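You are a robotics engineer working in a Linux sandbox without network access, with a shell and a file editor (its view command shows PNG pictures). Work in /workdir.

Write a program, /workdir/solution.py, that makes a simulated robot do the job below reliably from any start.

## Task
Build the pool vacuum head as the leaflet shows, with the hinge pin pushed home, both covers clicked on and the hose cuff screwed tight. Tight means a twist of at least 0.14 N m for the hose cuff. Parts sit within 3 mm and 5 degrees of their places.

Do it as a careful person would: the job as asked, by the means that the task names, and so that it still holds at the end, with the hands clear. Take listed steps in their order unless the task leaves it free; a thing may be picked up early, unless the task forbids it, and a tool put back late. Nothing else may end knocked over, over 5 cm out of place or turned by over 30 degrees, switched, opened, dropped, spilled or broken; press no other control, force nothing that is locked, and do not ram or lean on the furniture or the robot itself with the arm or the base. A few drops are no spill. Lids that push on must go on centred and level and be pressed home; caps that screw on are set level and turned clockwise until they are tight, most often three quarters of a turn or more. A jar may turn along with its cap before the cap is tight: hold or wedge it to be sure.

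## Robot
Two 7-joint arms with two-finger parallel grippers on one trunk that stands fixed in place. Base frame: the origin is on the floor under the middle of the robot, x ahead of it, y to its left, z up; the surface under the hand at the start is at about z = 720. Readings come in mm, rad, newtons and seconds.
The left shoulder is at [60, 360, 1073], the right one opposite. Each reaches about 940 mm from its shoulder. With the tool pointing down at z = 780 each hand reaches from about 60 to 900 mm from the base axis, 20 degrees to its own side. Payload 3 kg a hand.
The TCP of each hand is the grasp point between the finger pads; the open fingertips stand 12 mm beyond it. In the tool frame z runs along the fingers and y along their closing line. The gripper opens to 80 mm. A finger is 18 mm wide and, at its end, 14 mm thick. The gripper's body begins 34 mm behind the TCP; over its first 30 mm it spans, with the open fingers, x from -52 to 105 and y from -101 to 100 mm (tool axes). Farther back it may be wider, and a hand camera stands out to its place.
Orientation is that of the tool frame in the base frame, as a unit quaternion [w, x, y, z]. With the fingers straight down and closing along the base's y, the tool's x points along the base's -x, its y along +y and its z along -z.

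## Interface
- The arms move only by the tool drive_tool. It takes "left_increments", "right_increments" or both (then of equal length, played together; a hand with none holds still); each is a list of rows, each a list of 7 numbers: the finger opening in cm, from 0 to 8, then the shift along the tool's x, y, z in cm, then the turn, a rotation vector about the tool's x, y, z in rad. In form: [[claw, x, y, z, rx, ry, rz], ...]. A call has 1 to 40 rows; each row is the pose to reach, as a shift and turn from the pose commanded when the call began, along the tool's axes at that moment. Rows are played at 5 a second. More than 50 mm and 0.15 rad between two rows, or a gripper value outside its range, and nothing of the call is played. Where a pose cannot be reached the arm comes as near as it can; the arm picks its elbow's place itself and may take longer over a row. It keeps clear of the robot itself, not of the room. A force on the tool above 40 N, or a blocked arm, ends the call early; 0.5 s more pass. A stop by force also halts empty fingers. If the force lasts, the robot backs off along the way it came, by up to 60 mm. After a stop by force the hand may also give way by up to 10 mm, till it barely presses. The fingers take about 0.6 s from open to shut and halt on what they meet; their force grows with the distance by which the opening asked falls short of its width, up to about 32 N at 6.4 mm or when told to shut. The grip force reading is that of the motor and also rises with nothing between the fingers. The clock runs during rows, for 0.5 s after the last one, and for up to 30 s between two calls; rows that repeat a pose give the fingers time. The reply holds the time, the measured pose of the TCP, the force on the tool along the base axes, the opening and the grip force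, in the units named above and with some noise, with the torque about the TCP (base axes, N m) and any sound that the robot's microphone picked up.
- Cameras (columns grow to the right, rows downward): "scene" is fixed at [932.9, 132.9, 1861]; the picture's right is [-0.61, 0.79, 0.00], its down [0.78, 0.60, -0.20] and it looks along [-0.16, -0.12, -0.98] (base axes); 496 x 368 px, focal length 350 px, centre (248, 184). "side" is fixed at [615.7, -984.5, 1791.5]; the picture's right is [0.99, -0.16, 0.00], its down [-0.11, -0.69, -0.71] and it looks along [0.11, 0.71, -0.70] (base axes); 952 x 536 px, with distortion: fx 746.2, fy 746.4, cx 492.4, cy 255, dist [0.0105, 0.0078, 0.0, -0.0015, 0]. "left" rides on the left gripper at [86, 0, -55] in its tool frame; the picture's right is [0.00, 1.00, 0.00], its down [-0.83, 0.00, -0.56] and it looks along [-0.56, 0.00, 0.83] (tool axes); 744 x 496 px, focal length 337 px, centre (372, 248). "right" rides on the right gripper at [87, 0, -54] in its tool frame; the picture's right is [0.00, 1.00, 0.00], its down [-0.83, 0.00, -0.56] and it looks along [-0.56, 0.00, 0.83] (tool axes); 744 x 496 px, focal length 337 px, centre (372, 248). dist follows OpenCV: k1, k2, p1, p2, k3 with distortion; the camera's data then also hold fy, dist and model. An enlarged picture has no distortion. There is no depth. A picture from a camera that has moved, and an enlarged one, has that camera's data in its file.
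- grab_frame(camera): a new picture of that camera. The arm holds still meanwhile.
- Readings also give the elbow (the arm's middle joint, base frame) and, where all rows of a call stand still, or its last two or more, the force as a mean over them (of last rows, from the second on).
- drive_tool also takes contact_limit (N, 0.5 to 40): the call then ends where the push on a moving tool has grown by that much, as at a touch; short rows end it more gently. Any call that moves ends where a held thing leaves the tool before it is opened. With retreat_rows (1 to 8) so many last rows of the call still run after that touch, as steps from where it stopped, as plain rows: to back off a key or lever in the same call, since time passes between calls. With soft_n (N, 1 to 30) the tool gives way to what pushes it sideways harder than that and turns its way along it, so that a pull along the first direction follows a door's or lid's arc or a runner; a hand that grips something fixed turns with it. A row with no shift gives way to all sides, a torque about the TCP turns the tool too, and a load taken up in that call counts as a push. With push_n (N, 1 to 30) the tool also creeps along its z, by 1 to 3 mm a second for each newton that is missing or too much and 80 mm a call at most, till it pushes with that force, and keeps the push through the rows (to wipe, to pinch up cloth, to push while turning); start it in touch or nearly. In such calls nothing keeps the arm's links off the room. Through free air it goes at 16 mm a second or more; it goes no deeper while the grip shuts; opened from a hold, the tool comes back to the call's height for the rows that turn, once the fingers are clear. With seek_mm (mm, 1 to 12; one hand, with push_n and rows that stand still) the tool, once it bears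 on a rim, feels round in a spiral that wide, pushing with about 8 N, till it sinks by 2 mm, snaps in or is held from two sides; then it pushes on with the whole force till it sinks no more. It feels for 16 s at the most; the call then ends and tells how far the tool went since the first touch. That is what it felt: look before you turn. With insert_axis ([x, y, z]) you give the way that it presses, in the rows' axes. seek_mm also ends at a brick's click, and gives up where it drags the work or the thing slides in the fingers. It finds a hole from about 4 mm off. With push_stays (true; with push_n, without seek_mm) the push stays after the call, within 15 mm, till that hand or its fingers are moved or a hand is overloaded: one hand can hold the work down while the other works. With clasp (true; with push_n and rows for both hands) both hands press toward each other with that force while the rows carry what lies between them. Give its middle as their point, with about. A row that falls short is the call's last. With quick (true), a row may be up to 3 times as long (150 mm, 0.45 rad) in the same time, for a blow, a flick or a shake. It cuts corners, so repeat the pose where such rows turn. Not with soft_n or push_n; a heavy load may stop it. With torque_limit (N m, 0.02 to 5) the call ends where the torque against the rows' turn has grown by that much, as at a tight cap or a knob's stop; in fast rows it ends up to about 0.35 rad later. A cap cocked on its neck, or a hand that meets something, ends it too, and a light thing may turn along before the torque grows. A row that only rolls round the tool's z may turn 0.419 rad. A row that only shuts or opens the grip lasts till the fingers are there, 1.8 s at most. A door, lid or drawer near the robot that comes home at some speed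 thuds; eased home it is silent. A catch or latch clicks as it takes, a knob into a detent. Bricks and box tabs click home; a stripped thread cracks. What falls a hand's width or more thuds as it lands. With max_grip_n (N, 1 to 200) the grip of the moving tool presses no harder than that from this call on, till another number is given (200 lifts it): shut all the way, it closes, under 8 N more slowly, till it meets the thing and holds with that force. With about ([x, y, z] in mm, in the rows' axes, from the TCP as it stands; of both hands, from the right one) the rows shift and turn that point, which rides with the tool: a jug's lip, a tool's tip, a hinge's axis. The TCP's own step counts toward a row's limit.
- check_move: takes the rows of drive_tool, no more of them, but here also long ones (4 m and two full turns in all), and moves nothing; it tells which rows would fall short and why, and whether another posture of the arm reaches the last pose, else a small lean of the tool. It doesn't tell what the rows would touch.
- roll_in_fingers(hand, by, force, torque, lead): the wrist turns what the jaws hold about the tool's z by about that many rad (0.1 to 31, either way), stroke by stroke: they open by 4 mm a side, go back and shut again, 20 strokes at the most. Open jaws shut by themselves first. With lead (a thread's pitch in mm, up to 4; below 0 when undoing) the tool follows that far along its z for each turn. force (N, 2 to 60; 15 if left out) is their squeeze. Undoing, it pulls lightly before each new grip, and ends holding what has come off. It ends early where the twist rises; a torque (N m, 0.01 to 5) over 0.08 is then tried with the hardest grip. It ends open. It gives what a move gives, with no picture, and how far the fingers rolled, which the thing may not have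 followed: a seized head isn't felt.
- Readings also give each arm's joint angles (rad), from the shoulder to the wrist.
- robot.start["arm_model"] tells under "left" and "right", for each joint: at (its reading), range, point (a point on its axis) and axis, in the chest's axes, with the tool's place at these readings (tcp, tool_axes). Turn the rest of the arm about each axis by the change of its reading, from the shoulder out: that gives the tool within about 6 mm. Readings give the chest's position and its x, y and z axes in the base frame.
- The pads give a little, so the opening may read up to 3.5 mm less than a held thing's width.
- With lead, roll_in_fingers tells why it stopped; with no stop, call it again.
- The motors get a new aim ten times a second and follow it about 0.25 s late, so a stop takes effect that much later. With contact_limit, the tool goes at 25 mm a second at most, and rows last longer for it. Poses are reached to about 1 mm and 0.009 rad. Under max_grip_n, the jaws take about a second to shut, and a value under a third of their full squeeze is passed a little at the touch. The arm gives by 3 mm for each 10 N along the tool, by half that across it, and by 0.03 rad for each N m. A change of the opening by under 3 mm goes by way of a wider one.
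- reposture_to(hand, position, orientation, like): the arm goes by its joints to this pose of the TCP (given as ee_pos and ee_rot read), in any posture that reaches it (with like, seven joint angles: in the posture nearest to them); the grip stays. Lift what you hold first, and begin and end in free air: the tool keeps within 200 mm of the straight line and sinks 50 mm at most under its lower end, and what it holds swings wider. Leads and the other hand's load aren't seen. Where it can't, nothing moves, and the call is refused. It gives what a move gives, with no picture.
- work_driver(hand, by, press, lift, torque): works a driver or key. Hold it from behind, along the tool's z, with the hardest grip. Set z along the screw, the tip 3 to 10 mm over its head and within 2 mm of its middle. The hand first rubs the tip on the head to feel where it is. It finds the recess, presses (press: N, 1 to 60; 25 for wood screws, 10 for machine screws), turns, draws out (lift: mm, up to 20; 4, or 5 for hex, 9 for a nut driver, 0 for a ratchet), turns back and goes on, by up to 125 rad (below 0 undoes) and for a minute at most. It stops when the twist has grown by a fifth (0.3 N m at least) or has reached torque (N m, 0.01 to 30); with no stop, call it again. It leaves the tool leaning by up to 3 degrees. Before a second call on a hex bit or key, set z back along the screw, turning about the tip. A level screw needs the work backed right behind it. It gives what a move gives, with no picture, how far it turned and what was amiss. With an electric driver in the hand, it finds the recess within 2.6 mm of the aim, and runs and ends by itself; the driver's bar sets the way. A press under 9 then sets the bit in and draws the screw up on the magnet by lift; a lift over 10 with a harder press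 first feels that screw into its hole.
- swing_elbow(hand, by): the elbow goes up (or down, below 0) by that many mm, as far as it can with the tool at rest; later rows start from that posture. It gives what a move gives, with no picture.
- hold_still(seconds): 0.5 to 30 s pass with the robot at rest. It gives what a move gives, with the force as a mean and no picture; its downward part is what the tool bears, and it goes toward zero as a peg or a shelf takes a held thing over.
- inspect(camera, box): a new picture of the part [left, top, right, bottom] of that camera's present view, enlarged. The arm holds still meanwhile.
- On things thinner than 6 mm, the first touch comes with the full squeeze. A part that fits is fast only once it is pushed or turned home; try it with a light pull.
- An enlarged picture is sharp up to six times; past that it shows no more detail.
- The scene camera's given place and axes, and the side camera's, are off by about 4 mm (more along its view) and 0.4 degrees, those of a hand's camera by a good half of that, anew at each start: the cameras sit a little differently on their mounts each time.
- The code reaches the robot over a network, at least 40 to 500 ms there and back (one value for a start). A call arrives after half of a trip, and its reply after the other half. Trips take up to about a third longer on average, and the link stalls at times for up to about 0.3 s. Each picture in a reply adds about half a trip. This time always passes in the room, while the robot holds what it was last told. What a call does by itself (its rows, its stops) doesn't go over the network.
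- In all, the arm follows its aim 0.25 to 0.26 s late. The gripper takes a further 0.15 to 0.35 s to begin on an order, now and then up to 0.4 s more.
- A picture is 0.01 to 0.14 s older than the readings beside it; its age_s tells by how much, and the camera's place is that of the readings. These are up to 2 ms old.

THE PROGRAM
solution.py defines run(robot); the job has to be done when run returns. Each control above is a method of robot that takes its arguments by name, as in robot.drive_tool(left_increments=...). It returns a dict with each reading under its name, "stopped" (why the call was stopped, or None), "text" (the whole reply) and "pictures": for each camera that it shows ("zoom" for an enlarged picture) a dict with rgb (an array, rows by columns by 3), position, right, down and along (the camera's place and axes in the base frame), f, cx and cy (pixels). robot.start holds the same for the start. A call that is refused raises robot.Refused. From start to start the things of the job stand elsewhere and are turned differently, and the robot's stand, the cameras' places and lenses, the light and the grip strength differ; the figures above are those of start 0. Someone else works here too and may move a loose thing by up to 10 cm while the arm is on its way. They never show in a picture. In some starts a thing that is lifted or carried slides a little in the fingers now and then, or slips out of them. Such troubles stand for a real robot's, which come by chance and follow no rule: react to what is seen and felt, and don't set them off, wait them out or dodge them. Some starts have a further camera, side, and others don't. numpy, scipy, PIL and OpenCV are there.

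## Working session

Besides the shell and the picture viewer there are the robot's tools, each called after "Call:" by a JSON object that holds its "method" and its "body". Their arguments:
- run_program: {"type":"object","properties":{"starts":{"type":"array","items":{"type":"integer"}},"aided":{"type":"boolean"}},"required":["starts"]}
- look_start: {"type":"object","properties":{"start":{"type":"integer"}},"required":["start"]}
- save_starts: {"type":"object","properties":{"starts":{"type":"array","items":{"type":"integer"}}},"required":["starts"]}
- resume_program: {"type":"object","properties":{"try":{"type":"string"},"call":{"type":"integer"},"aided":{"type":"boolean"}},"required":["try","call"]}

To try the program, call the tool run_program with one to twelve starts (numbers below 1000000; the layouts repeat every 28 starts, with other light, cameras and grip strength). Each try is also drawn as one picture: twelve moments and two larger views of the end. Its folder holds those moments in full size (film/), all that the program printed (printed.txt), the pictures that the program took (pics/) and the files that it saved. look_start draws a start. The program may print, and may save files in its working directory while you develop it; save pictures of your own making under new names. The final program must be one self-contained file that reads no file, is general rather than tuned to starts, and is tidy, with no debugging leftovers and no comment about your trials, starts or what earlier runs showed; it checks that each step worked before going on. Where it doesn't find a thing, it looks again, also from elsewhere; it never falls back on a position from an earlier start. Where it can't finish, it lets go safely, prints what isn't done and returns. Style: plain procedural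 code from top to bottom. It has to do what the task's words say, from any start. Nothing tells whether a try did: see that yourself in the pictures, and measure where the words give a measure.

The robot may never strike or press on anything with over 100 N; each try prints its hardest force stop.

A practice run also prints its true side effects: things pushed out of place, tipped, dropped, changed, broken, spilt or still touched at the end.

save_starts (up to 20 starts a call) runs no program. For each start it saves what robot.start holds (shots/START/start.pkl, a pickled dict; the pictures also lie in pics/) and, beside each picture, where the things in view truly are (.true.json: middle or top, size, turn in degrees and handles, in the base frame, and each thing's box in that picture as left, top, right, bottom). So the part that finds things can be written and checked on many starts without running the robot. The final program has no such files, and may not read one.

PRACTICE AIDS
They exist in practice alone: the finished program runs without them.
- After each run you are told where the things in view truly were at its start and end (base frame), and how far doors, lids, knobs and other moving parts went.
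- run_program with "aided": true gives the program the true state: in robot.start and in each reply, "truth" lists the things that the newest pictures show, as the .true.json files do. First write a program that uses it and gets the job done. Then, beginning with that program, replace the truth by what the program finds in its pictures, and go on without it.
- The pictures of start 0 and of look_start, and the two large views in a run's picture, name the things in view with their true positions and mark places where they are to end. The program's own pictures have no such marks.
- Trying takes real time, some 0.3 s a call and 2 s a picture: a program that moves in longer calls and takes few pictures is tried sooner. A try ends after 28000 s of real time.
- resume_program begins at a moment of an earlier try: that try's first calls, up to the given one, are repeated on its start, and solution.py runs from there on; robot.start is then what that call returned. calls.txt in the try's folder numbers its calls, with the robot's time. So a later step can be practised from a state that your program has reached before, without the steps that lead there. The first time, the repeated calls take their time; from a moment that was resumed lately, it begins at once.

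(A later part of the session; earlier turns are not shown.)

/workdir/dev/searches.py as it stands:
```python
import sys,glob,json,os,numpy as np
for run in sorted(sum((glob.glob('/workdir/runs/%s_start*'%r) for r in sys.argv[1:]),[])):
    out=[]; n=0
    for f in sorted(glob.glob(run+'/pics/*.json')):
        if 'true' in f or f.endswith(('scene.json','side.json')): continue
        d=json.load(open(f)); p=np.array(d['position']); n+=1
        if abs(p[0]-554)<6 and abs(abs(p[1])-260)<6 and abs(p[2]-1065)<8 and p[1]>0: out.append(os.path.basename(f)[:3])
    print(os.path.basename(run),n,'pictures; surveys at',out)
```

Call:
{"method": "run_program", "body": {"starts": [2111,2112,2113,2114,2115,2116,2117,2118,2119,2120,2121,2122]}}

```text
start 2111: the program ran to its end; ended at 714 s after 361 calls; force stops 0; side effects: none; picture: runs/049_start2111/film.png
truly, at the start (base frame, mm): vacuum head plate middle [772.0, 46.0, 749.0], turned -85.0 degrees; pole handle middle [651.0, -157.0, 733.0], turned -98.0 degrees; hinge pin middle [599.0, -253.0, 730.0], turned -86.0 degrees; vacuum head wheel middle [873.0, -199.0, 748.0], turned -97.0 degrees; ballast weight middle [653.0, 471.0, 728.0], turned -59.0 degrees; vacuum head wheel middle [866.0, -259.0, 748.0], turned -97.0 degrees; ballast weight middle [631.0, 360.0, 728.0], turned -80.0 degrees; vacuum head wheel middle [856.0, -318.0, 748.0], turned -97.0 degrees; ballast weight middle [604.0, 312.0, 728.0], turned -77.0 degrees; vacuum head wheel middle [851.0, -378.0, 748.0], turned -97.0 degrees; ballast weight middle [683.0, 280.0, 728.0], turned -132.0 degrees; wheel cover middle [810.0, 436.0, 730.0], turned -82.0 degrees; wheel cover middle [846.0, 302.0, 730.0], turned -80.0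 degrees; hose cuff middle [694.0, -236.0, 748.0], turned -97.0 degrees
truly, at the end (base frame, mm): vacuum head plate middle [663.0, -6.0, 749.0], turned -92.0 degrees; pole handle middle [722.0, -8.0, 766.0], turned -91.0 degrees; hinge pin middle [663.0, -21.0, 766.0], turned -92.0 degrees; vacuum head wheel middle [605.0, -105.0, 743.0], turned -92.0 degrees; ballast weight middle [661.0, -75.0, 742.0], turned -92.0 degrees; vacuum head wheel middle [611.0, 94.0, 743.0], turned -92.0 degrees; ballast weight middle [667.0, 125.0, 742.0], turned -91.0 degrees; vacuum head wheel middle [715.0, -107.0, 743.0], turned -92.0 degrees; ballast weight middle [665.0, 63.0, 742.0], turned -92.0 degrees; vacuum head wheel middle [721.0, 93.0, 743.0], turned -92.0 degrees; ballast weight middle [660.0, -137.0, 742.0], turned -91.0 degrees; wheel cover middle [660.0, -106.0, 763.0], turned -91.0 degrees; wheel cover middle [666.0, 94.0, 763.0], turned -91.0 degrees; hose cuff middle [611.0, -5.0, 778.0], turned 97.0 degrees; slotted lateral middle [761.0, -552.0, 734.0], turned -87.0 degrees; slotted lateral middle [751.0, -618.0, 734.0], turned -92.0 degrees

start 2112: the program ran to its end; ended at 882 s after 401 calls; force stops 0; side effects: none; picture: runs/049_start2112/film.png
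truly, at the start (base frame, mm): vacuum head plate middle [749.0, 60.0, 749.0], turned -88.0 degrees; pole handle middle [652.0, -154.0, 733.0], turned -88.0 degrees; hinge pin middle [658.0, -306.0, 730.0], turned -67.0 degrees; vacuum head wheel middle [841.0, -212.0, 748.0], turned -71.0 degrees; ballast weight middle [682.0, 470.0, 728.0], turned -92.0 degrees; vacuum head wheel middle [861.0, -268.0, 748.0], turned -71.0 degrees; ballast weight middle [647.0, 402.0, 728.0], turned -120.0 degrees; vacuum head wheel middle [879.0, -326.0, 748.0], turned -71.0 degrees; ballast weight middle [634.0, 312.0, 728.0], turned -81.0 degrees; vacuum head wheel middle [901.0, -381.0, 748.0], turned -71.0 degrees; ballast weight middle [643.0, 260.0, 728.0], turned -102.0 degrees; wheel cover middle [828.0, 450.0, 730.0], turned -96.0 degrees; wheel cover middle [846.0, 311.0, 730.0], turned -95.0 degrees; hose cuff middle [712.0, -214.0, 748.0], turned -74.0 degrees; wheel rest middle [870.0, -297.0, 725.0], turned -71.0 degrees
truly, at the end (base frame, mm): vacuum head plate middle [661.0, 0.0, 749.0], turned -91.0 degrees; pole handle middle [719.0, 0.0, 766.0], turned -90.0 degrees; hinge pin middle [661.0, -14.0, 766.0], turned -91.0 degrees; vacuum head wheel middle [606.0, 100.0, 743.0], turned -91.0 degrees; ballast weight middle [661.0, 70.0, 742.0], turned -90.0 degrees; vacuum head wheel middle [605.0, -99.0, 743.0], turned -90.0 degrees; ballast weight middle [659.0, -131.0, 742.0], turned -91.0 degrees; vacuum head wheel middle [717.0, 100.0, 743.0], turned -91.0 degrees; ballast weight middle [660.0, -69.0, 742.0], turned -91.0 degrees; vacuum head wheel middle [715.0, -101.0, 743.0], turned -91.0 degrees; ballast weight middle [662.0, 132.0, 742.0], turned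 -90.0 degrees; wheel cover middle [660.0, -100.0, 763.0], turned -91.0 degrees; wheel cover middle [662.0, 100.0, 763.0], turned -90.0 degrees; hose cuff middle [609.0, 1.0, 778.0], turned 120.0 degrees; slotted lateral middle [761.0, -552.0, 734.0], turned -87.0 degrees; slotted lateral middle [751.0, -618.0, 734.0], turned -92.0 degrees

start 2113: the program ran to its end; ended at 642 s after 397 calls; force stops 0; side effects: none; picture: runs/049_start2113/film.png
truly, at the start (base frame, mm): vacuum head plate middle [794.0, 43.0, 749.0], turned -77.0 degrees; pole handle middle [719.0, -212.0, 733.0], turned -90.0 degrees; hinge pin middle [614.0, -274.0, 730.0], turned -106.0 degrees; vacuum head wheel middle [908.0, -192.0, 748.0], turned -107.0 degrees; ballast weight middle [640.0, 477.0, 728.0], turned -93.0 degrees; vacuum head wheel middle [891.0, -249.0, 748.0], turned -107.0 degrees; ballast weight middle [659.0, 363.0, 728.0], turned -87.0 degrees; vacuum head wheel middle [871.0, -306.0, 748.0], turned -107.0 degrees; ballast weight middle [679.0, 301.0, 728.0], turned -86.0 degrees; vacuum head wheel middle [856.0, -364.0, 748.0], turned -107.0 degrees; ballast weight middle [619.0, 239.0, 728.0], turned -114.0 degrees; wheel cover middle [833.0, 442.0, 730.0], turned -104.0 degrees; wheel cover middle [845.0, 302.0, 730.0], turned -90.0 degrees; hose cuff middle [740.0, -316.0, 748.0], turned -91.0 degrees
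truly, at the end (base frame, mm): vacuum head plate middle [664.0, -12.0, 749.0], turned -90.0 degrees; pole handle middle [722.0, -11.0, 766.0], turned -89.0 degrees; hinge pin middle [664.0, -26.0, 766.0], turned -90.0 degrees; vacuum head wheel middle [609.0, -111.0, 743.0], turned -90.0 degrees; ballast weight middle [664.0, -144.0, 742.0], turned -90.0 degrees; vacuum head wheel middle [608.0, 87.0, 743.0], turned -90.0 degrees; ballast weight middle [662.0, 119.0, 742.0], turned -90.0 degrees; vacuum head wheel middle [719.0, -112.0, 743.0], turned -90.0 degrees; ballast weight middle [664.0, -81.0, 742.0], turned -90.0 degrees; vacuum head wheel middle [719.0, 88.0, 743.0], turned -90.0 degrees; ballast weight middle [663.0, 57.0, 742.0], turned -90.0 degrees; wheel cover middle [664.0, -112.0, 763.0], turned -90.0 degrees; wheel cover middle [663.0, 88.0, 763.0], turned -90.0 degrees; hose cuff middle [612.0, -12.0, 778.0], turned 119.0 degrees; slotted lateral middle [761.0, -552.0, 734.0], turned -87.0 degrees; slotted lateral middle [751.0, -618.0, 734.0], turned -92.0 degrees

start 2114: the program ran to its end; ended at 539 s after 254 calls; force stops 0; side effects: none; picture: runs/049_start2114/film.png
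truly, at the start (base frame, mm): vacuum head plate middle [801.0, 50.0, 749.0], turned -97.0 degrees; pole handle middle [692.0, -164.0, 733.0], turned -74.0 degrees; hinge pin middle [586.0, -208.0, 730.0], turned -92.0 degrees; vacuum head wheel middle [815.0, -195.0, 748.0], turned -65.0 degrees; ballast weight middle [652.0, 472.0, 728.0], turned -97.0 degrees; vacuum head wheel middle [841.0, -249.0, 748.0], turned -65.0 degrees; ballast weight middle [684.0, 379.0, 728.0], turned -83.0 degrees; vacuum head wheel middle [864.0, -304.0, 748.0], turned -65.0 degrees; ballast weight middle [622.0, 208.0, 728.0], turned -104.0 degrees; vacuum head wheel middle [892.0, -357.0, 748.0], turned -65.0 degrees; ballast weight middle [644.0, 314.0, 728.0], turned -92.0 degrees; wheel cover middle [827.0, 445.0, 730.0], turned -80.0 degrees; wheel cover middle [856.0, 308.0, 730.0], turned -92.0 degrees; hose cuff middle [709.0, -254.0, 748.0], turned -74.0 degrees; wheel rest middle [853.0, -277.0, 725.0], turned -65.0 degrees; slotted lateral middle [761.0, -552.0, 734.0], turned -87.0 degrees
truly, at the end (base frame, mm): vacuum head plate middle [890.0, 55.0, 749.0], turned -97.0 degrees; pole handle middle [677.0, -351.0, 733.0], turned 104.0 degrees; hinge pin middle [630.0, -275.0, 730.0], turned -91.0 degrees; vacuum head wheel middle [815.0, -195.0, 748.0], turned -65.0 degrees; ballast weight middle [652.0, 472.0, 728.0], turned -97.0 degrees; vacuum head wheel middle [841.0, -249.0, 748.0], turned -65.0 degrees; ballast weight middle [684.0, 379.0, 728.0], turned -83.0 degrees; vacuum head wheel middle [864.0, -304.0, 748.0], turned -65.0 degrees; ballast weight middle [622.0, 208.0, 728.0], turned -104.0 degrees; vacuum head wheel middle [892.0, -357.0, 748.0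], turned -65.0 degrees; ballast weight middle [644.0, 314.0, 728.0], turned -92.0 degrees; wheel cover middle [827.0, 445.0, 730.0], turned -80.0 degrees; wheel cover middle [856.0, 308.0, 730.0], turned -92.0 degrees; hose cuff middle [709.0, -254.0, 748.0], turned -74.0 degrees; slotted lateral middle [761.0, -552.0, 734.0], turned -87.0 degrees; slotted lateral middle [751.0, -618.0, 734.0], turned -92.0 degrees
Not done: the handle does not go into its seat. Left to do: fit a handle, fit a pin, fit a wheel, fit a wheel, fit a wheel, fit a wheel, fit a weight, fit a weight, fit a weight, fit a weight, fit a cover, fit a cover, fit a cuff, tighten the cuff.

start 2115: the program ran to its end; ended at 666 s after 398 calls; force stops 0; side effects: none; picture: runs/049_start2115/film.png
truly, at the start (base frame, mm): vacuum head plate middle [737.0, 30.0, 749.0], turned -92.0 degrees; pole handle middle [711.0, -186.0, 733.0], turned -112.0 degrees; hinge pin middle [617.0, -287.0, 730.0], turned -69.0 degrees; vacuum head wheel middle [855.0, -185.0, 748.0], turned -89.0 degrees; ballast weight middle [661.0, 447.0, 728.0], turned -82.0 degrees; vacuum head wheel middle [856.0, -245.0, 748.0], turned -89.0 degrees; ballast weight middle [675.0, 359.0, 728.0], turned -88.0 degrees; vacuum head wheel middle [855.0, -305.0, 748.0], turned -89.0 degrees; ballast weight middle [637.0, 306.0, 728.0], turned -89.0 degrees; vacuum head wheel middle [859.0, -365.0, 748.0], turned -89.0 degrees; ballast weight middle [663.0, 261.0, 728.0], turned -73.0 degrees; wheel cover middle [812.0, 418.0, 730.0], turned -97.0 degrees; wheel cover middle [823.0, 255.0, 730.0], turned -93.0 degrees; hose cuff middle [696.0, -324.0, 748.0], turned -74.0 degrees; wheel rest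 middle [856.0, -275.0, 725.0], turned -89.0 degrees
truly, at the end (base frame, mm): vacuum head plate middle [660.0, -8.0, 749.0], turned -91.0 degrees; pole handle middle [718.0, -9.0, 766.0], turned -91.0 degrees; hinge pin middle [659.0, -22.0, 766.0], turned -92.0 degrees; vacuum head wheel middle [603.0, -107.0, 743.0], turned -91.0 degrees; ballast weight middle [657.0, -139.0, 742.0], turned -91.0 degrees; vacuum head wheel middle [607.0, 92.0, 743.0], turned -91.0 degrees; ballast weight middle [661.0, 61.0, 742.0], turned -91.0 degrees; vacuum head wheel middle [713.0, -109.0, 743.0], turned -91.0 degrees; ballast weight middle [662.0, 124.0, 742.0], turned -91.0 degrees; vacuum head wheel middle [717.0, 92.0, 743.0], turned -91.0 degrees; ballast weight middle [658.0, -77.0, 742.0], turned -92.0 degrees; wheel cover middle [658.0, -108.0, 763.0], turned -91.0 degrees; wheel cover middle [662.0, 92.0, 763.0], turned -91.0 degrees; hose cuff middle [608.0, -7.0, 778.0], turned 135.0 degrees; slotted lateral middle [761.0, -552.0, 734.0], turned -87.0 degrees; slotted lateral middle [751.0, -618.0, 734.0], turned -92.0 degrees

start 2116: the program ran to its end; ended at 1173 s after 540 calls; force stops 0; side effects: none; picture: runs/049_start2116/film.png
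truly, at the start (base frame, mm): vacuum head plate middle [756.0, 45.0, 749.0], turned -103.0 degrees; pole handle middle [689.0, -181.0, 733.0], turned -80.0 degrees; hinge pin middle [620.0, -282.0, 730.0], turned -99.0 degrees; vacuum head wheel middle [930.0, -188.0, 748.0], turned -115.0 degrees; ballast weight middle [669.0, 487.0, 728.0], turned -121.0 degrees; vacuum head wheel middle [904.0, -243.0, 748.0], turned -115.0 degrees; ballast weight middle [646.0, 373.0, 728.0], turned -124.0 degrees; vacuum head wheel middle [877.0, -296.0, 748.0], turned -115.0 degrees; ballast weight middle [621.0, 305.0, 728.0], turned -83.0 degrees; vacuum head wheel middle [853.0, -351.0, 748.0], turned -115.0 degrees; ballast weight middle [681.0, 259.0, 728.0], turned -105.0 degrees; wheel cover middle [835.0, 452.0, 730.0], turned -83.0 degrees; wheel cover middle [828.0, 298.0, 730.0], turned -82.0 degrees; hose cuff middle [765.0, -286.0, 748.0], turned -97.0 degrees; wheel rest middle [891.0, -269.0, 725.0], turned -115.0 degrees
truly, at the end (base frame, mm): vacuum head plate middle [661.0, -3.0, 749.0], turned -90.0 degrees; pole handle middle [719.0, -4.0, 766.0], turned -90.0 degrees; hinge pin middle [661.0, -18.0, 766.0], turned -90.0 degrees; vacuum head wheel middle [605.0, -103.0, 743.0], turned 90.0 degrees; ballast weight middle [660.0, -135.0, 742.0], turned -91.0 degrees; vacuum head wheel middle [606.0, 97.0, 743.0], turned -90.0 degrees; ballast weight middle [660.0, 65.0, 742.0], turned -90.0 degrees; vacuum head wheel middle [715.0, -104.0, 743.0], turned 90.0 degrees; ballast weight middle [660.0, -72.0, 742.0], turned -90.0 degrees; vacuum head wheel middle [717.0, 96.0, 743.0], turned -90.0 degrees; ballast weight middle [661.0, 128.0, 742.0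], turned -90.0 degrees; wheel cover middle [661.0, 97.0, 763.0], turned -90.0 degrees; wheel cover middle [660.0, -103.0, 763.0], turned -90.0 degrees; hose cuff middle [609.0, -3.0, 778.0], turned 113.0 degrees; slotted lateral middle [761.0, -552.0, 734.0], turned -87.0 degrees; slotted lateral middle [751.0, -618.0, 734.0], turned -92.0 degrees

start 2117: the program ran to its end; ended at 698 s after 401 calls; force stops 0; side effects: none; picture: runs/049_start2117/film.png
truly, at the start (base frame, mm): vacuum head plate middle [804.0, 26.0, 749.0], turned -90.0 degrees; pole handle middle [641.0, -179.0, 733.0], turned -89.0 degrees; hinge pin middle [608.0, -315.0, 730.0], turned -71.0 degrees; vacuum head wheel middle [836.0, -202.0, 748.0], turned -99.0 degrees; ballast weight middle [674.0, 479.0, 728.0], turned -97.0 degrees; vacuum head wheel middle [826.0, -262.0, 748.0], turned -99.0 degrees; ballast weight middle [629.0, 418.0, 728.0], turned -112.0 degrees; vacuum head wheel middle [814.0, -320.0, 748.0], turned -99.0 degrees; ballast weight middle [682.0, 334.0, 728.0], turned -71.0 degrees; vacuum head wheel middle [806.0, -380.0, 748.0], turned -99.0 degrees; ballast weight middle [648.0, 257.0, 728.0], turned -66.0 degrees; wheel cover middle [849.0, 453.0, 730.0], turned -91.0 degrees; wheel cover middle [829.0, 334.0, 730.0], turned -87.0 degrees; hose cuff middle [715.0, -255.0, 748.0], turned -71.0 degrees; wheel rest middle [820.0, -291.0, 725.0], turned -99.0 degrees
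truly, at the end (base frame, mm): vacuum head plate middle [659.0, -9.0, 749.0], turned -91.0 degrees; pole handle middle [718.0, -11.0, 766.0], turned -92.0 degrees; hinge pin middle [659.0, -24.0, 766.0], turned -91.0 degrees; vacuum head wheel middle [602.0, -108.0, 743.0], turned -92.0 degrees; ballast weight middle [661.0, 60.0, 742.0], turned -91.0 degrees; vacuum head wheel middle [606.0, 92.0, 743.0], turned -91.0 degrees; ballast weight middle [657.0, -140.0, 742.0], turned -92.0 degrees; vacuum head wheel middle [712.0, -111.0, 743.0], turned -91.0 degrees; ballast weight middle [663.0, 122.0, 742.0], turned -91.0 degrees; vacuum head wheel middle [716.0, 90.0, 743.0], turned -91.0 degrees; ballast weight middle [658.0, -78.0, 742.0], turned -91.0 degrees; wheel cover middle [657.0, -109.0, 763.0], turned -91.0 degrees; wheel cover middle [662.0, 91.0, 763.0], turned -91.0 degrees; hose cuff middle [607.0, -8.0, 778.0], turned 122.0 degrees; slotted lateral middle [761.0, -552.0, 734.0], turned -87.0 degrees; slotted lateral middle [751.0, -618.0, 734.0], turned -92.0 degrees

start 2118: the program ran to its end; ended at 750 s after 405 calls; force stops 0; side effects: none; picture: runs/049_start2118/film.png
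truly, at the start (base frame, mm): vacuum head plate middle [760.0, 64.0, 749.0], turned -82.0 degrees; pole handle middle [652.0, -194.0, 733.0], turned -98.0 degrees; hinge pin middle [648.0, -308.0, 730.0], turned -77.0 degrees; vacuum head wheel middle [828.0, -145.0, 748.0], turned -84.0 degrees; ballast weight middle [627.0, 474.0, 728.0], turned -111.0 degrees; vacuum head wheel middle [834.0, -205.0, 748.0], turned -84.0 degrees; ballast weight middle [625.0, 418.0, 728.0], turned -80.0 degrees; vacuum head wheel middle [837.0, -265.0, 748.0], turned -84.0 degrees; ballast weight middle [625.0, 362.0, 728.0], turned -68.0 degrees; vacuum head wheel middle [846.0, -324.0, 748.0], turned -84.0 degrees; ballast weight middle [653.0, 289.0, 728.0], turned -102.0 degrees; wheel cover middle [862.0, 432.0, 730.0], turned -87.0 degrees; wheel cover middle [835.0, 298.0, 730.0], turned -83.0 degrees; hose cuff middle [727.0, -271.0, 748.0], turned -63.0 degrees
truly, at the end (base frame, mm): vacuum head plate middle [662.0, -6.0, 749.0], turned -91.0 degrees; pole handle middle [720.0, -6.0, 766.0], turned -90.0 degrees; hinge pin middle [662.0, -21.0, 765.0], turned -90.0 degrees; vacuum head wheel middle [606.0, -106.0, 743.0], turned -90.0 degrees; ballast weight middle [661.0, -138.0, 742.0], turned -90.0 degrees; vacuum head wheel middle [607.0, 95.0, 743.0], turned -91.0 degrees; ballast weight middle [662.0, 125.0, 742.0], turned -91.0 degrees; vacuum head wheel middle [716.0, -107.0, 743.0], turned -91.0 degrees; ballast weight middle [661.0, -75.0, 742.0], turned -90.0 degrees; vacuum head wheel middle [718.0, 94.0, 743.0], turned -91.0 degrees; ballast weight middle [662.0, 63.0, 742.0], turned -91.0 degrees; wheel cover middle [663.0, 94.0, 763.0], turned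 -91.0 degrees; wheel cover middle [661.0, -106.0, 763.0], turned -91.0 degrees; hose cuff middle [610.0, -6.0, 778.0], turned 132.0 degrees; slotted lateral middle [761.0, -552.0, 734.0], turned -87.0 degrees; slotted lateral middle [751.0, -618.0, 734.0], turned -92.0 degrees

start 2119: the program ran to its end; ended at 940 s after 516 calls; force stops 0; side effects: none; picture: runs/049_start2119/film.png
truly, at the start (base frame, mm): vacuum head plate middle [805.0, 60.0, 749.0], turned -83.0 degrees; pole handle middle [655.0, -194.0, 733.0], turned -100.0 degrees; hinge pin middle [589.0, -307.0, 730.0], turned -88.0 degrees; vacuum head wheel middle [869.0, -196.0, 748.0], turned -99.0 degrees; ballast weight middle [755.0, 497.0, 728.0], turned -95.0 degrees; vacuum head wheel middle [860.0, -255.0, 748.0], turned -99.0 degrees; ballast weight middle [667.0, 418.0, 728.0], turned -83.0 degrees; vacuum head wheel middle [849.0, -314.0, 748.0], turned -99.0 degrees; ballast weight middle [604.0, 310.0, 728.0], turned -79.0 degrees; vacuum head wheel middle [842.0, -374.0, 748.0], turned -99.0 degrees; ballast weight middle [605.0, 164.0, 728.0], turned -92.0 degrees; wheel cover middle [818.0, 402.0, 730.0], turned -92.0 degrees; wheel cover middle [833.0, 288.0, 730.0], turned -91.0 degrees; hose cuff middle [746.0, -295.0, 748.0], turned -67.0 degrees; wheel rest middle [854.0, -284.0, 725.0], turned -99.0 degrees
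truly, at the end (base frame, mm): vacuum head plate middle [666.0, -13.0, 749.0], turned -89.0 degrees; pole handle middle [725.0, -12.0, 766.0], turned -88.0 degrees; hinge pin middle [666.0, -29.0, 765.0], turned -89.0 degrees; vacuum head wheel middle [613.0, -115.0, 743.0], turned -89.0 degrees; ballast weight middle [668.0, -82.0, 742.0], turned -89.0 degrees; vacuum head wheel middle [609.0, 86.0, 743.0], turned -89.0 degrees; ballast weight middle [664.0, 117.0, 742.0], turned 91.0 degrees; vacuum head wheel middle [723.0, -112.0, 743.0], turned -89.0 degrees; ballast weight middle [665.0, 56.0, 742.0], turned 91.0 degrees; vacuum head wheel middle [720.0, 88.0, 743.0], turned -89.0 degrees; ballast weight middle [669.0, -145.0, 742.0], turned 92.0 degrees; wheel cover middle [664.0, 87.0, 763.0], turned -89.0 degrees; wheel cover middle [668.0, -113.0, 763.0], turned -89.0 degrees; hose cuff middle [614.0, -14.0, 778.0], turned 145.0 degrees; slotted lateral middle [761.0, -552.0, 734.0], turned -87.0 degrees; slotted lateral middle [751.0, -618.0, 734.0], turned -92.0 degrees

start 2120: the program ran to its end; ended at 832 s after 446 calls; force stops 0; side effects: none; picture: runs/049_start2120/film.png
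truly, at the start (base frame, mm): vacuum head plate middle [815.0, 28.0, 749.0], turned -92.0 degrees; pole handle middle [683.0, -165.0, 733.0], turned -94.0 degrees; hinge pin middle [626.0, -238.0, 730.0], turned -93.0 degrees; vacuum head wheel middle [839.0, -202.0, 748.0], turned -89.0 degrees; ballast weight middle [611.0, 444.0, 728.0], turned -93.0 degrees; vacuum head wheel middle [841.0, -262.0, 748.0], turned -89.0 degrees; ballast weight middle [656.0, 381.0, 728.0], turned -65.0 degrees; vacuum head wheel middle [840.0, -322.0, 748.0], turned -89.0 degrees; ballast weight middle [643.0, 308.0, 728.0], turned -111.0 degrees; vacuum head wheel middle [843.0, -382.0, 748.0], turned -89.0 degrees; ballast weight middle [667.0, 222.0, 728.0], turned -106.0 degrees; wheel cover middle [800.0, 416.0, 730.0], turned -100.0 degrees; wheel cover middle [857.0, 274.0, 730.0], turned -87.0 degrees; hose cuff middle [708.0, -306.0, 748.0], turned -122.0 degrees; wheel rest middle [840.0, -292.0, 725.0], turned -89.0 degrees
truly, at the end (base frame, mm): vacuum head plate middle [663.0, -15.0, 749.0], turned -92.0 degrees; pole handle middle [721.0, -16.0, 766.0], turned -91.0 degrees; hinge pin middle [662.0, -29.0, 766.0], turned -91.0 degrees; vacuum head wheel middle [610.0, 86.0, 743.0], turned -92.0 degrees; ballast weight middle [664.0, 54.0, 742.0], turned -92.0 degrees; vacuum head wheel middle [605.0, -115.0, 743.0], turned -91.0 degrees; ballast weight middle [665.0, 116.0, 742.0], turned -91.0 degrees; vacuum head wheel middle [715.0, -116.0, 743.0], turned -92.0 degrees; ballast weight middle [660.0, -146.0, 742.0], turned -91.0 degrees; vacuum head wheel middle [720.0, 83.0, 743.0], turned -92.0 degrees; ballast weight middle [660.0, -84.0, 742.0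], turned -92.0 degrees; wheel cover middle [660.0, -115.0, 763.0], turned -91.0 degrees; wheel cover middle [665.0, 85.0, 763.0], turned -92.0 degrees; hose cuff middle [611.0, -14.0, 778.0], turned -94.0 degrees; slotted lateral middle [761.0, -552.0, 734.0], turned -87.0 degrees; slotted lateral middle [751.0, -618.0, 734.0], turned -92.0 degrees

start 2121: the program ran to its end; ended at 676 s after 367 calls; force stops 0; side effects: none; picture: runs/049_start2121/film.png
truly, at the start (base frame, mm): vacuum head plate middle [781.0, 58.0, 749.0], turned -73.0 degrees; pole handle middle [713.0, -188.0, 733.0], turned -105.0 degrees; hinge pin middle [679.0, -266.0, 730.0], turned -71.0 degrees; vacuum head wheel middle [844.0, -217.0, 748.0], turned -88.0 degrees; ballast weight middle [636.0, 454.0, 728.0], turned -63.0 degrees; vacuum head wheel middle [845.0, -277.0, 748.0], turned -88.0 degrees; ballast weight middle [643.0, 365.0, 728.0], turned -106.0 degrees; vacuum head wheel middle [845.0, -337.0, 748.0], turned -88.0 degrees; ballast weight middle [640.0, 305.0, 728.0], turned -102.0 degrees; vacuum head wheel middle [849.0, -397.0, 748.0], turned -88.0 degrees; ballast weight middle [650.0, 261.0, 728.0], turned -94.0 degrees; wheel cover middle [911.0, 423.0, 730.0], turned -79.0 degrees; wheel cover middle [815.0, 290.0, 730.0], turned -90.0 degrees; hose cuff middle [754.0, -309.0, 748.0], turned -99.0 degrees; wheel rest middle [845.0, -307.0, 725.0], turned -88.0 degrees
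truly, at the end (base frame, mm): vacuum head plate middle [660.0, -8.0, 749.0], turned -91.0 degrees; pole handle middle [718.0, -9.0, 766.0], turned -91.0 degrees; hinge pin middle [660.0, -22.0, 766.0], turned -90.0 degrees; vacuum head wheel middle [604.0, -108.0, 743.0], turned -91.0 degrees; ballast weight middle [659.0, -77.0, 742.0], turned -91.0 degrees; vacuum head wheel middle [605.0, 94.0, 743.0], turned -91.0 degrees; ballast weight middle [658.0, -139.0, 742.0], turned -90.0 degrees; vacuum head wheel middle [714.0, -109.0, 743.0], turned -91.0 degrees; ballast weight middle [661.0, 124.0, 742.0], turned -91.0 degrees; vacuum head wheel middle [716.0, 92.0, 743.0], turned -91.0 degrees; ballast weight middle [661.0, 62.0, 742.0], turned -91.0 degrees; wheel cover middle [661.0, 92.0, 763.0], turned -91.0 degrees; wheel cover middle [658.0, -108.0, 763.0], turned -91.0 degrees; hose cuff middle [608.0, -7.0, 778.0], turned 110.0 degrees; slotted lateral middle [761.0, -552.0, 734.0], turned -87.0 degrees; slotted lateral middle [751.0, -618.0, 734.0], turned -92.0 degrees

start 2122: the program ran to its end; ended at 858 s after 420 calls; force stops 0; side effects: none; picture: runs/049_start2122/film.png
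truly, at the start (base frame, mm): vacuum head plate middle [747.0, 50.0, 749.0], turned -66.0 degrees; pole handle middle [696.0, -196.0, 733.0], turned -76.0 degrees; hinge pin middle [609.0, -318.0, 730.0], turned -84.0 degrees; vacuum head wheel middle [826.0, -193.0, 748.0], turned -81.0 degrees; ballast weight middle [624.0, 451.0, 728.0], turned -64.0 degrees; vacuum head wheel middle [836.0, -252.0, 748.0], turned -81.0 degrees; ballast weight middle [604.0, 360.0, 728.0], turned -98.0 degrees; vacuum head wheel middle [843.0, -312.0, 748.0], turned -81.0 degrees; ballast weight middle [651.0, 319.0, 728.0], turned -93.0 degrees; vacuum head wheel middle [855.0, -371.0, 748.0], turned -81.0 degrees; ballast weight middle [646.0, 261.0, 728.0], turned -93.0 degrees; wheel cover middle [869.0, 449.0, 730.0], turned -78.0 degrees; wheel cover middle [862.0, 315.0, 730.0], turned -93.0 degrees; hose cuff middle [698.0, -287.0, 748.0], turned -116.0 degrees; wheel rest middle [840.0, -282.0, 725.0], turned -81.0 degrees
truly, at the end (base frame, mm): vacuum head plate middle [659.0, -8.0, 749.0], turned -90.0 degrees; pole handle middle [717.0, -9.0, 766.0], turned -90.0 degrees; hinge pin middle [659.0, -24.0, 765.0], turned -90.0 degrees; vacuum head wheel middle [604.0, 91.0, 743.0], turned -90.0 degrees; ballast weight middle [659.0, -77.0, 742.0], turned -90.0 degrees; vacuum head wheel middle [714.0, -109.0, 743.0], turned -90.0 degrees; ballast weight middle [659.0, -139.0, 742.0], turned -90.0 degrees; vacuum head wheel middle [714.0, 91.0, 743.0], turned -90.0 degrees; ballast weight middle [658.0, 60.0, 742.0], turned -90.0 degrees; vacuum head wheel middle [604.0, -109.0, 743.0], turned -90.0 degrees; ballast weight middle [659.0, 123.0, 742.0], turned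 -90.0 degrees; wheel cover middle [659.0, 92.0, 763.0], turned -90.0 degrees; wheel cover middle [659.0, -108.0, 763.0], turned -90.0 degrees; hose cuff middle [607.0, -8.0, 778.0], turned 94.0 degrees; slotted lateral middle [761.0, -552.0, 734.0], turned -87.0 degrees; slotted lateral middle [751.0, -618.0, 734.0], turned -92.0 degrees
```

```bash
cd /workdir && wc -c runs/049_start*/printed.txt && python dev/searches.py 049; ls runs/049_start2114 runs/049_start2114/pics | head -120; head -c 6000 runs/049_start2114/calls.txt
```

```text
  0 runs/049_start2111/printed.txt
  0 runs/049_start2112/printed.txt
  0 runs/049_start2113/printed.txt
249 runs/049_start2114/printed.txt
  0 runs/049_start2115/printed.txt
  0 runs/049_start2116/printed.txt
  0 runs/049_start2117/printed.txt
  0 runs/049_start2118/printed.txt
  0 runs/049_start2119/printed.txt
  0 runs/049_start2120/printed.txt
  0 runs/049_start2121/printed.txt
  0 runs/049_start2122/printed.txt
249 total
049_start2111 111 pictures; surveys at ['002']
049_start2112 128 pictures; surveys at ['003', '015', '025', '034', '294']
049_start2113 124 pictures; surveys at ['002']
049_start2114 78 pictures; surveys at ['003', '015']
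049_start2115 128 pictures; surveys at ['002', '307']
049_start2116 166 pictures; surveys at ['003', '068', '088', '258', '343']
049_start2117 126 pictures; surveys at ['003', '297']
049_start2118 126 pictures; surveys at ['003', '339']
049_start2119 159 pictures; surveys at ['003', '231', '264', '317', '435']
049_start2120 138 pictures; surveys at ['003', '015', '387']
049_start2121 113 pictures; surveys at ['003']
049_start2122 131 pictures; surveys at ['003', '244']
runs/049_start2114:
calls.txt
film
film.png
pics
printed.txt
solution.py

runs/049_start2114/pics:
000_left.json
000_left.png
000_right.json
000_right.png
000_scene.json
000_scene.png
000_side.json
000_side.png
003_left.json
003_left.png
006_right.json
006_right.png
010_left.json
010_left.png
012_left.json
012_left.png
015_left.json
015_left.png
017_right.json
017_right.png
021_left.json
021_left.png
023_left.json
023_left.png
026_left.json
026_left.png
028_left.json
028_left.png
030_left.json
030_left.png
034_right.json
034_right.png
037_right.json
037_right.png
039_right.json
039_right.png
041_right.json
041_right.png
043_right.json
043_right.png
046_right.json
046_right.png
048_right.json
048_right.png
061_right.json
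061_right.png
063_right.json
063_right.png
066_right.json
066_right.png
069_right.json
069_right.png
071_right.json
071_right.png
083_right.json
083_right.png
086_right.json
086_right.png
088_right.json
088_right.png
091_right.json
091_right.png
093_right.json
093_right.png
105_right.json
105_right.png
107_right.json
107_right.png
110_right.json
110_right.png
113_right.json
113_right.png
115_right.json
115_right.png
127_right.json
127_right.png
129_right.json
129_right.png
131_right.json
131_right.png
134_right.json
134_right.png
136_right.json
136_right.png
147_right.json
147_right.png
149_right.json
149_right.png
152_right.json
152_right.png
154_right.json
154_right.png
156_right.json
156_right.png
169_right.json
169_right.png
171_right.json
171_right.png
173_right.json
173_right.png
176_right.json
176_right.png
178_right.json
178_right.png
189_right.json
189_right.png
191_right.json
191_right.png
193_right.json
193_right.png
196_right.json
1 2.4 s drive_tool
2 4.3 s drive_tool
3 4.4 s grab_frame
4 7.1 s drive_tool
5 7.1 s grab_frame
6 20.9 s drive_tool
7 23.6 s drive_tool
8 23.7 s grab_frame
9 25.4 s drive_tool
10 25.4 s grab_frame
11 29.0 s drive_tool
12 29.1 s grab_frame
13 31.7 s drive_tool
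14 31.8 s grab_frame
15 38.4 s drive_tool
16 40.7 s drive_tool
17 40.7 s grab_frame
18 42.9 s drive_tool
19 43.0 s grab_frame
20 45.7 s drive_tool
21 45.8 s grab_frame
22 46.8 s drive_tool
23 46.9 s grab_frame
24 47.7 s drive_tool
25 47.7 s grab_frame
26 54.4 s drive_tool
27 58.3 s drive_tool
28 58.4 s grab_frame
29 60.5 s drive_tool
30 60.5 s grab_frame
31 62.6 s drive_tool
32 62.6 s grab_frame
33 63.5 s drive_tool
34 63.5 s grab_frame
35 64.3 s drive_tool
36 64.4 s grab_frame
37 75.5 s drive_tool
38 75.5 s grab_frame
39 77.0 s drive_tool
40 77.0 s grab_frame
41 78.2 s drive_tool
42 80.1 s drive_tool
43 81.9 s drive_tool
44 83.4 s drive_tool
45 85.8 s drive_tool
46 87.8 s drive_tool
47 89.9 s drive_tool
48 91.7 s drive_tool
49 96.8 s drive_tool
50 96.8 s grab_frame
51 100.1 s drive_tool
52 100.1 s grab_frame
53 103.3 s drive_tool
54 103.4 s grab_frame
55 114.5 s drive_tool
56 114.6 s grab_frame
57 116.0 s drive_tool
58 116.1 s grab_frame
59 117.3 s drive_tool
60 119.4 s drive_tool
61 121.2 s drive_tool
62 122.7 s drive_tool
63 127.5 s drive_tool
64 129.4 s drive_tool
65 131.2 s drive_tool
66 132.9 s drive_tool
67 135.3 s drive_tool
68 135.3 s grab_frame
69 138.5 s drive_tool
70 138.6 s grab_frame
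71 141.8 s drive_tool
72 141.8 s grab_frame
73 150.9 s drive_tool
74 150.9 s grab_frame
75 152.3 s drive_tool
76 152.4 s grab_frame
77 153.7 s drive_tool
78 155.7 s drive_tool
79 157.5 s drive_tool
80 159.0 s drive_tool
81 163.8 s drive_tool
82 165.7 s drive_tool
83 167.3 s drive_tool
84 169.0 s drive_tool
85 172.2 s drive_tool
86 172.2 s grab_frame
87 175.4 s drive_tool
88 175.4 s grab_frame
89 178.6 s drive_tool
90 178.7 s grab_frame
91 189.7 s drive_tool
92 189.8 s grab_frame
93 191.2 s drive_tool
94 191.2 s grab_frame
95 192.5 s drive_tool
96 194.6 s drive_tool
97 196.5 s drive_tool
98 198.1 s drive_tool
99 202.6 s drive_tool
100 204.5 s drive_tool
101 206.3 s drive_tool
102 208.0 s drive_tool
103 213.4 s drive_tool
104 213.4 s grab_frame
105 216.4 s drive_tool
106 216.5 s grab_frame
107 219.7 s drive_tool
108 219.8 s grab_frame
109 230.3 s drive_tool
110 230.3 s grab_frame
111 231.8 s drive_tool
112 231.8 s grab_frame
113 233.1 s drive_tool
114 235.3 s drive_tool
115 237.0 s drive_tool
116 238.6 s drive_tool
117 240.5 s drive_tool
118 242.5 s drive_tool
119 244.2 s drive_tool
120 246.0 s drive_tool
121 251.3 s drive_tool
122 251.4 s grab_frame
123 254.6 s drive_tool
124 254.6 s grab_frame
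125 257.8 s drive_tool
126 257.9 s grab_frame
127 267.4 s drive_tool
128 267.4 s grab_frame
129 268.9 s drive_tool
130 268.9 s grab_frame
131 270.2 s drive_tool
132 272.3 s drive_tool
133 274.0 s drive_tool
134 275.6 s drive_tool
135 277.5 s drive_tool
136 279.4 s drive_tool
137 281.2 s drive_tool
138 282.9 s drive_tool
139 288.3 s drive_tool
140 289.0 s drive_tool
141 289.1 s grab_frame
142 292.3 s drive_tool
143 292.4 s grab_frame
144 295.6 s drive_tool
145 295.6 s grab_frame
146 305.4 s drive_tool
147 305.5 s grab_frame
148 306.9 s drive_tool
149 307.0 s grab_frame
150 308.2 s drive_tool
151 310.4 s drive_tool
152 312.1 s drive_tool
153 313.7 s drive_tool
154 318.0 s drive_tool
155 320.0 s drive_tool
156 321.7 s drive_tool
157 323.5 s drive_tool
158 326.2 s drive_tool
159 326.3 s grab_frame
160 329.5 s drive_tool
161 329.5 s grab_frame
162 332.7 s drive_tool
163 332.8 s grab_frame
164 344.4 s drive_tool
165 344.4 s grab_frame
166 345.9 s drive_tool
167 345.9 s grab_frame
168 347.1 s drive_tool
169 349.2 s drive_tool
170 351.0 s drive_tool
171 352.5 s drive_tool
172 357.1 s drive_tool
173 359.0 s drive_tool
174 360.8 s drive_tool
175 362.5 s drive_tool
176 367.9 s drive_tool
177 367.9 s grab_frame
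178 371.1 s drive_tool
179 371.2 s grab_frame
180 374.2 s drive_tool
181 374.2 s grab_frame
182 383.6 s drive_tool
183 383.6 s grab_frame
184 385.1 s drive_tool
185 385.1 s grab_frame
186 386.4 s drive_tool
187 388.6 s drive_tool
188 390.5 s drive_tool
189 392.1 s drive_tool
190 396.6 s drive_tool
191 398.5 s drive_tool
192 400.5 s drive_tool
193 402.2 s drive_tool
194 405.0 s drive_tool
195 405.0 s grab_frame
196 408.2 s drive_tool
197 408.3 s grab_frame
198 411.5 s drive_tool
199 411.5 s grab_frame
200 424.9 s drive_tool
201 425.0 s grab_frame
202 426.4 s drive_tool
203 426.5 s grab_frame
204 427.7 s drive_tool
205 429.8 s drive_tool
206 431.5 s drive_tool
207 433.0 s drive_tool
208 435.2 s drive_tool
209 437.2 s drive_tool
210 439.0 s drive_tool
211 440.7 s drive_tool
212 443.9 s drive_tool
213 443.9 s grab_frame
214 447.1 s drive_tool
215 447.2 s grab_frame
216 450.4 s drive_tool
217 450.4 s grab_frame
218 464.3 s drive_tool
219 464.3 s grab_frame
220 465.8 s drive_tool
221 465.8 s grab_frame
222 467.1 s drive_tool
223 469.2 s drive_tool
224 470.8 s drive_tool
225 472.3 s drive_tool
226 476.9 s drive_tool
227 478.9 s drive_tool
228 480.6 s drive_tool
229 482.4 s drive_tool
230 487.7 s drive_tool
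231 487.8 s grab_frame
232 491.0 s drive_tool
233 491.0 s grab_frame
234 494.3 s drive_tool
235 494.3 s grab_frame
236 505.5 s drive_tool
237 505.5 s grab_frame
238 507.0 s drive_tool
239 507.0 s grab_frame
240 508.3 s drive_tool
241 510.4 s drive_tool
242 512.1 s drive_tool
243 513.7 s drive_tool
244 518.3 s drive_tool
245 520.3 s drive_tool
246 522.0 s drive_tool
247 523.8 s drive_tool
248 526.7 s drive_tool
249 526.8 s grab_frame
250 530.0 s drive_tool
251 530.0 s grab_frame
252 533.0 s drive_tool
253 533.1 s grab_frame
254 539.4 s drive_tool
```

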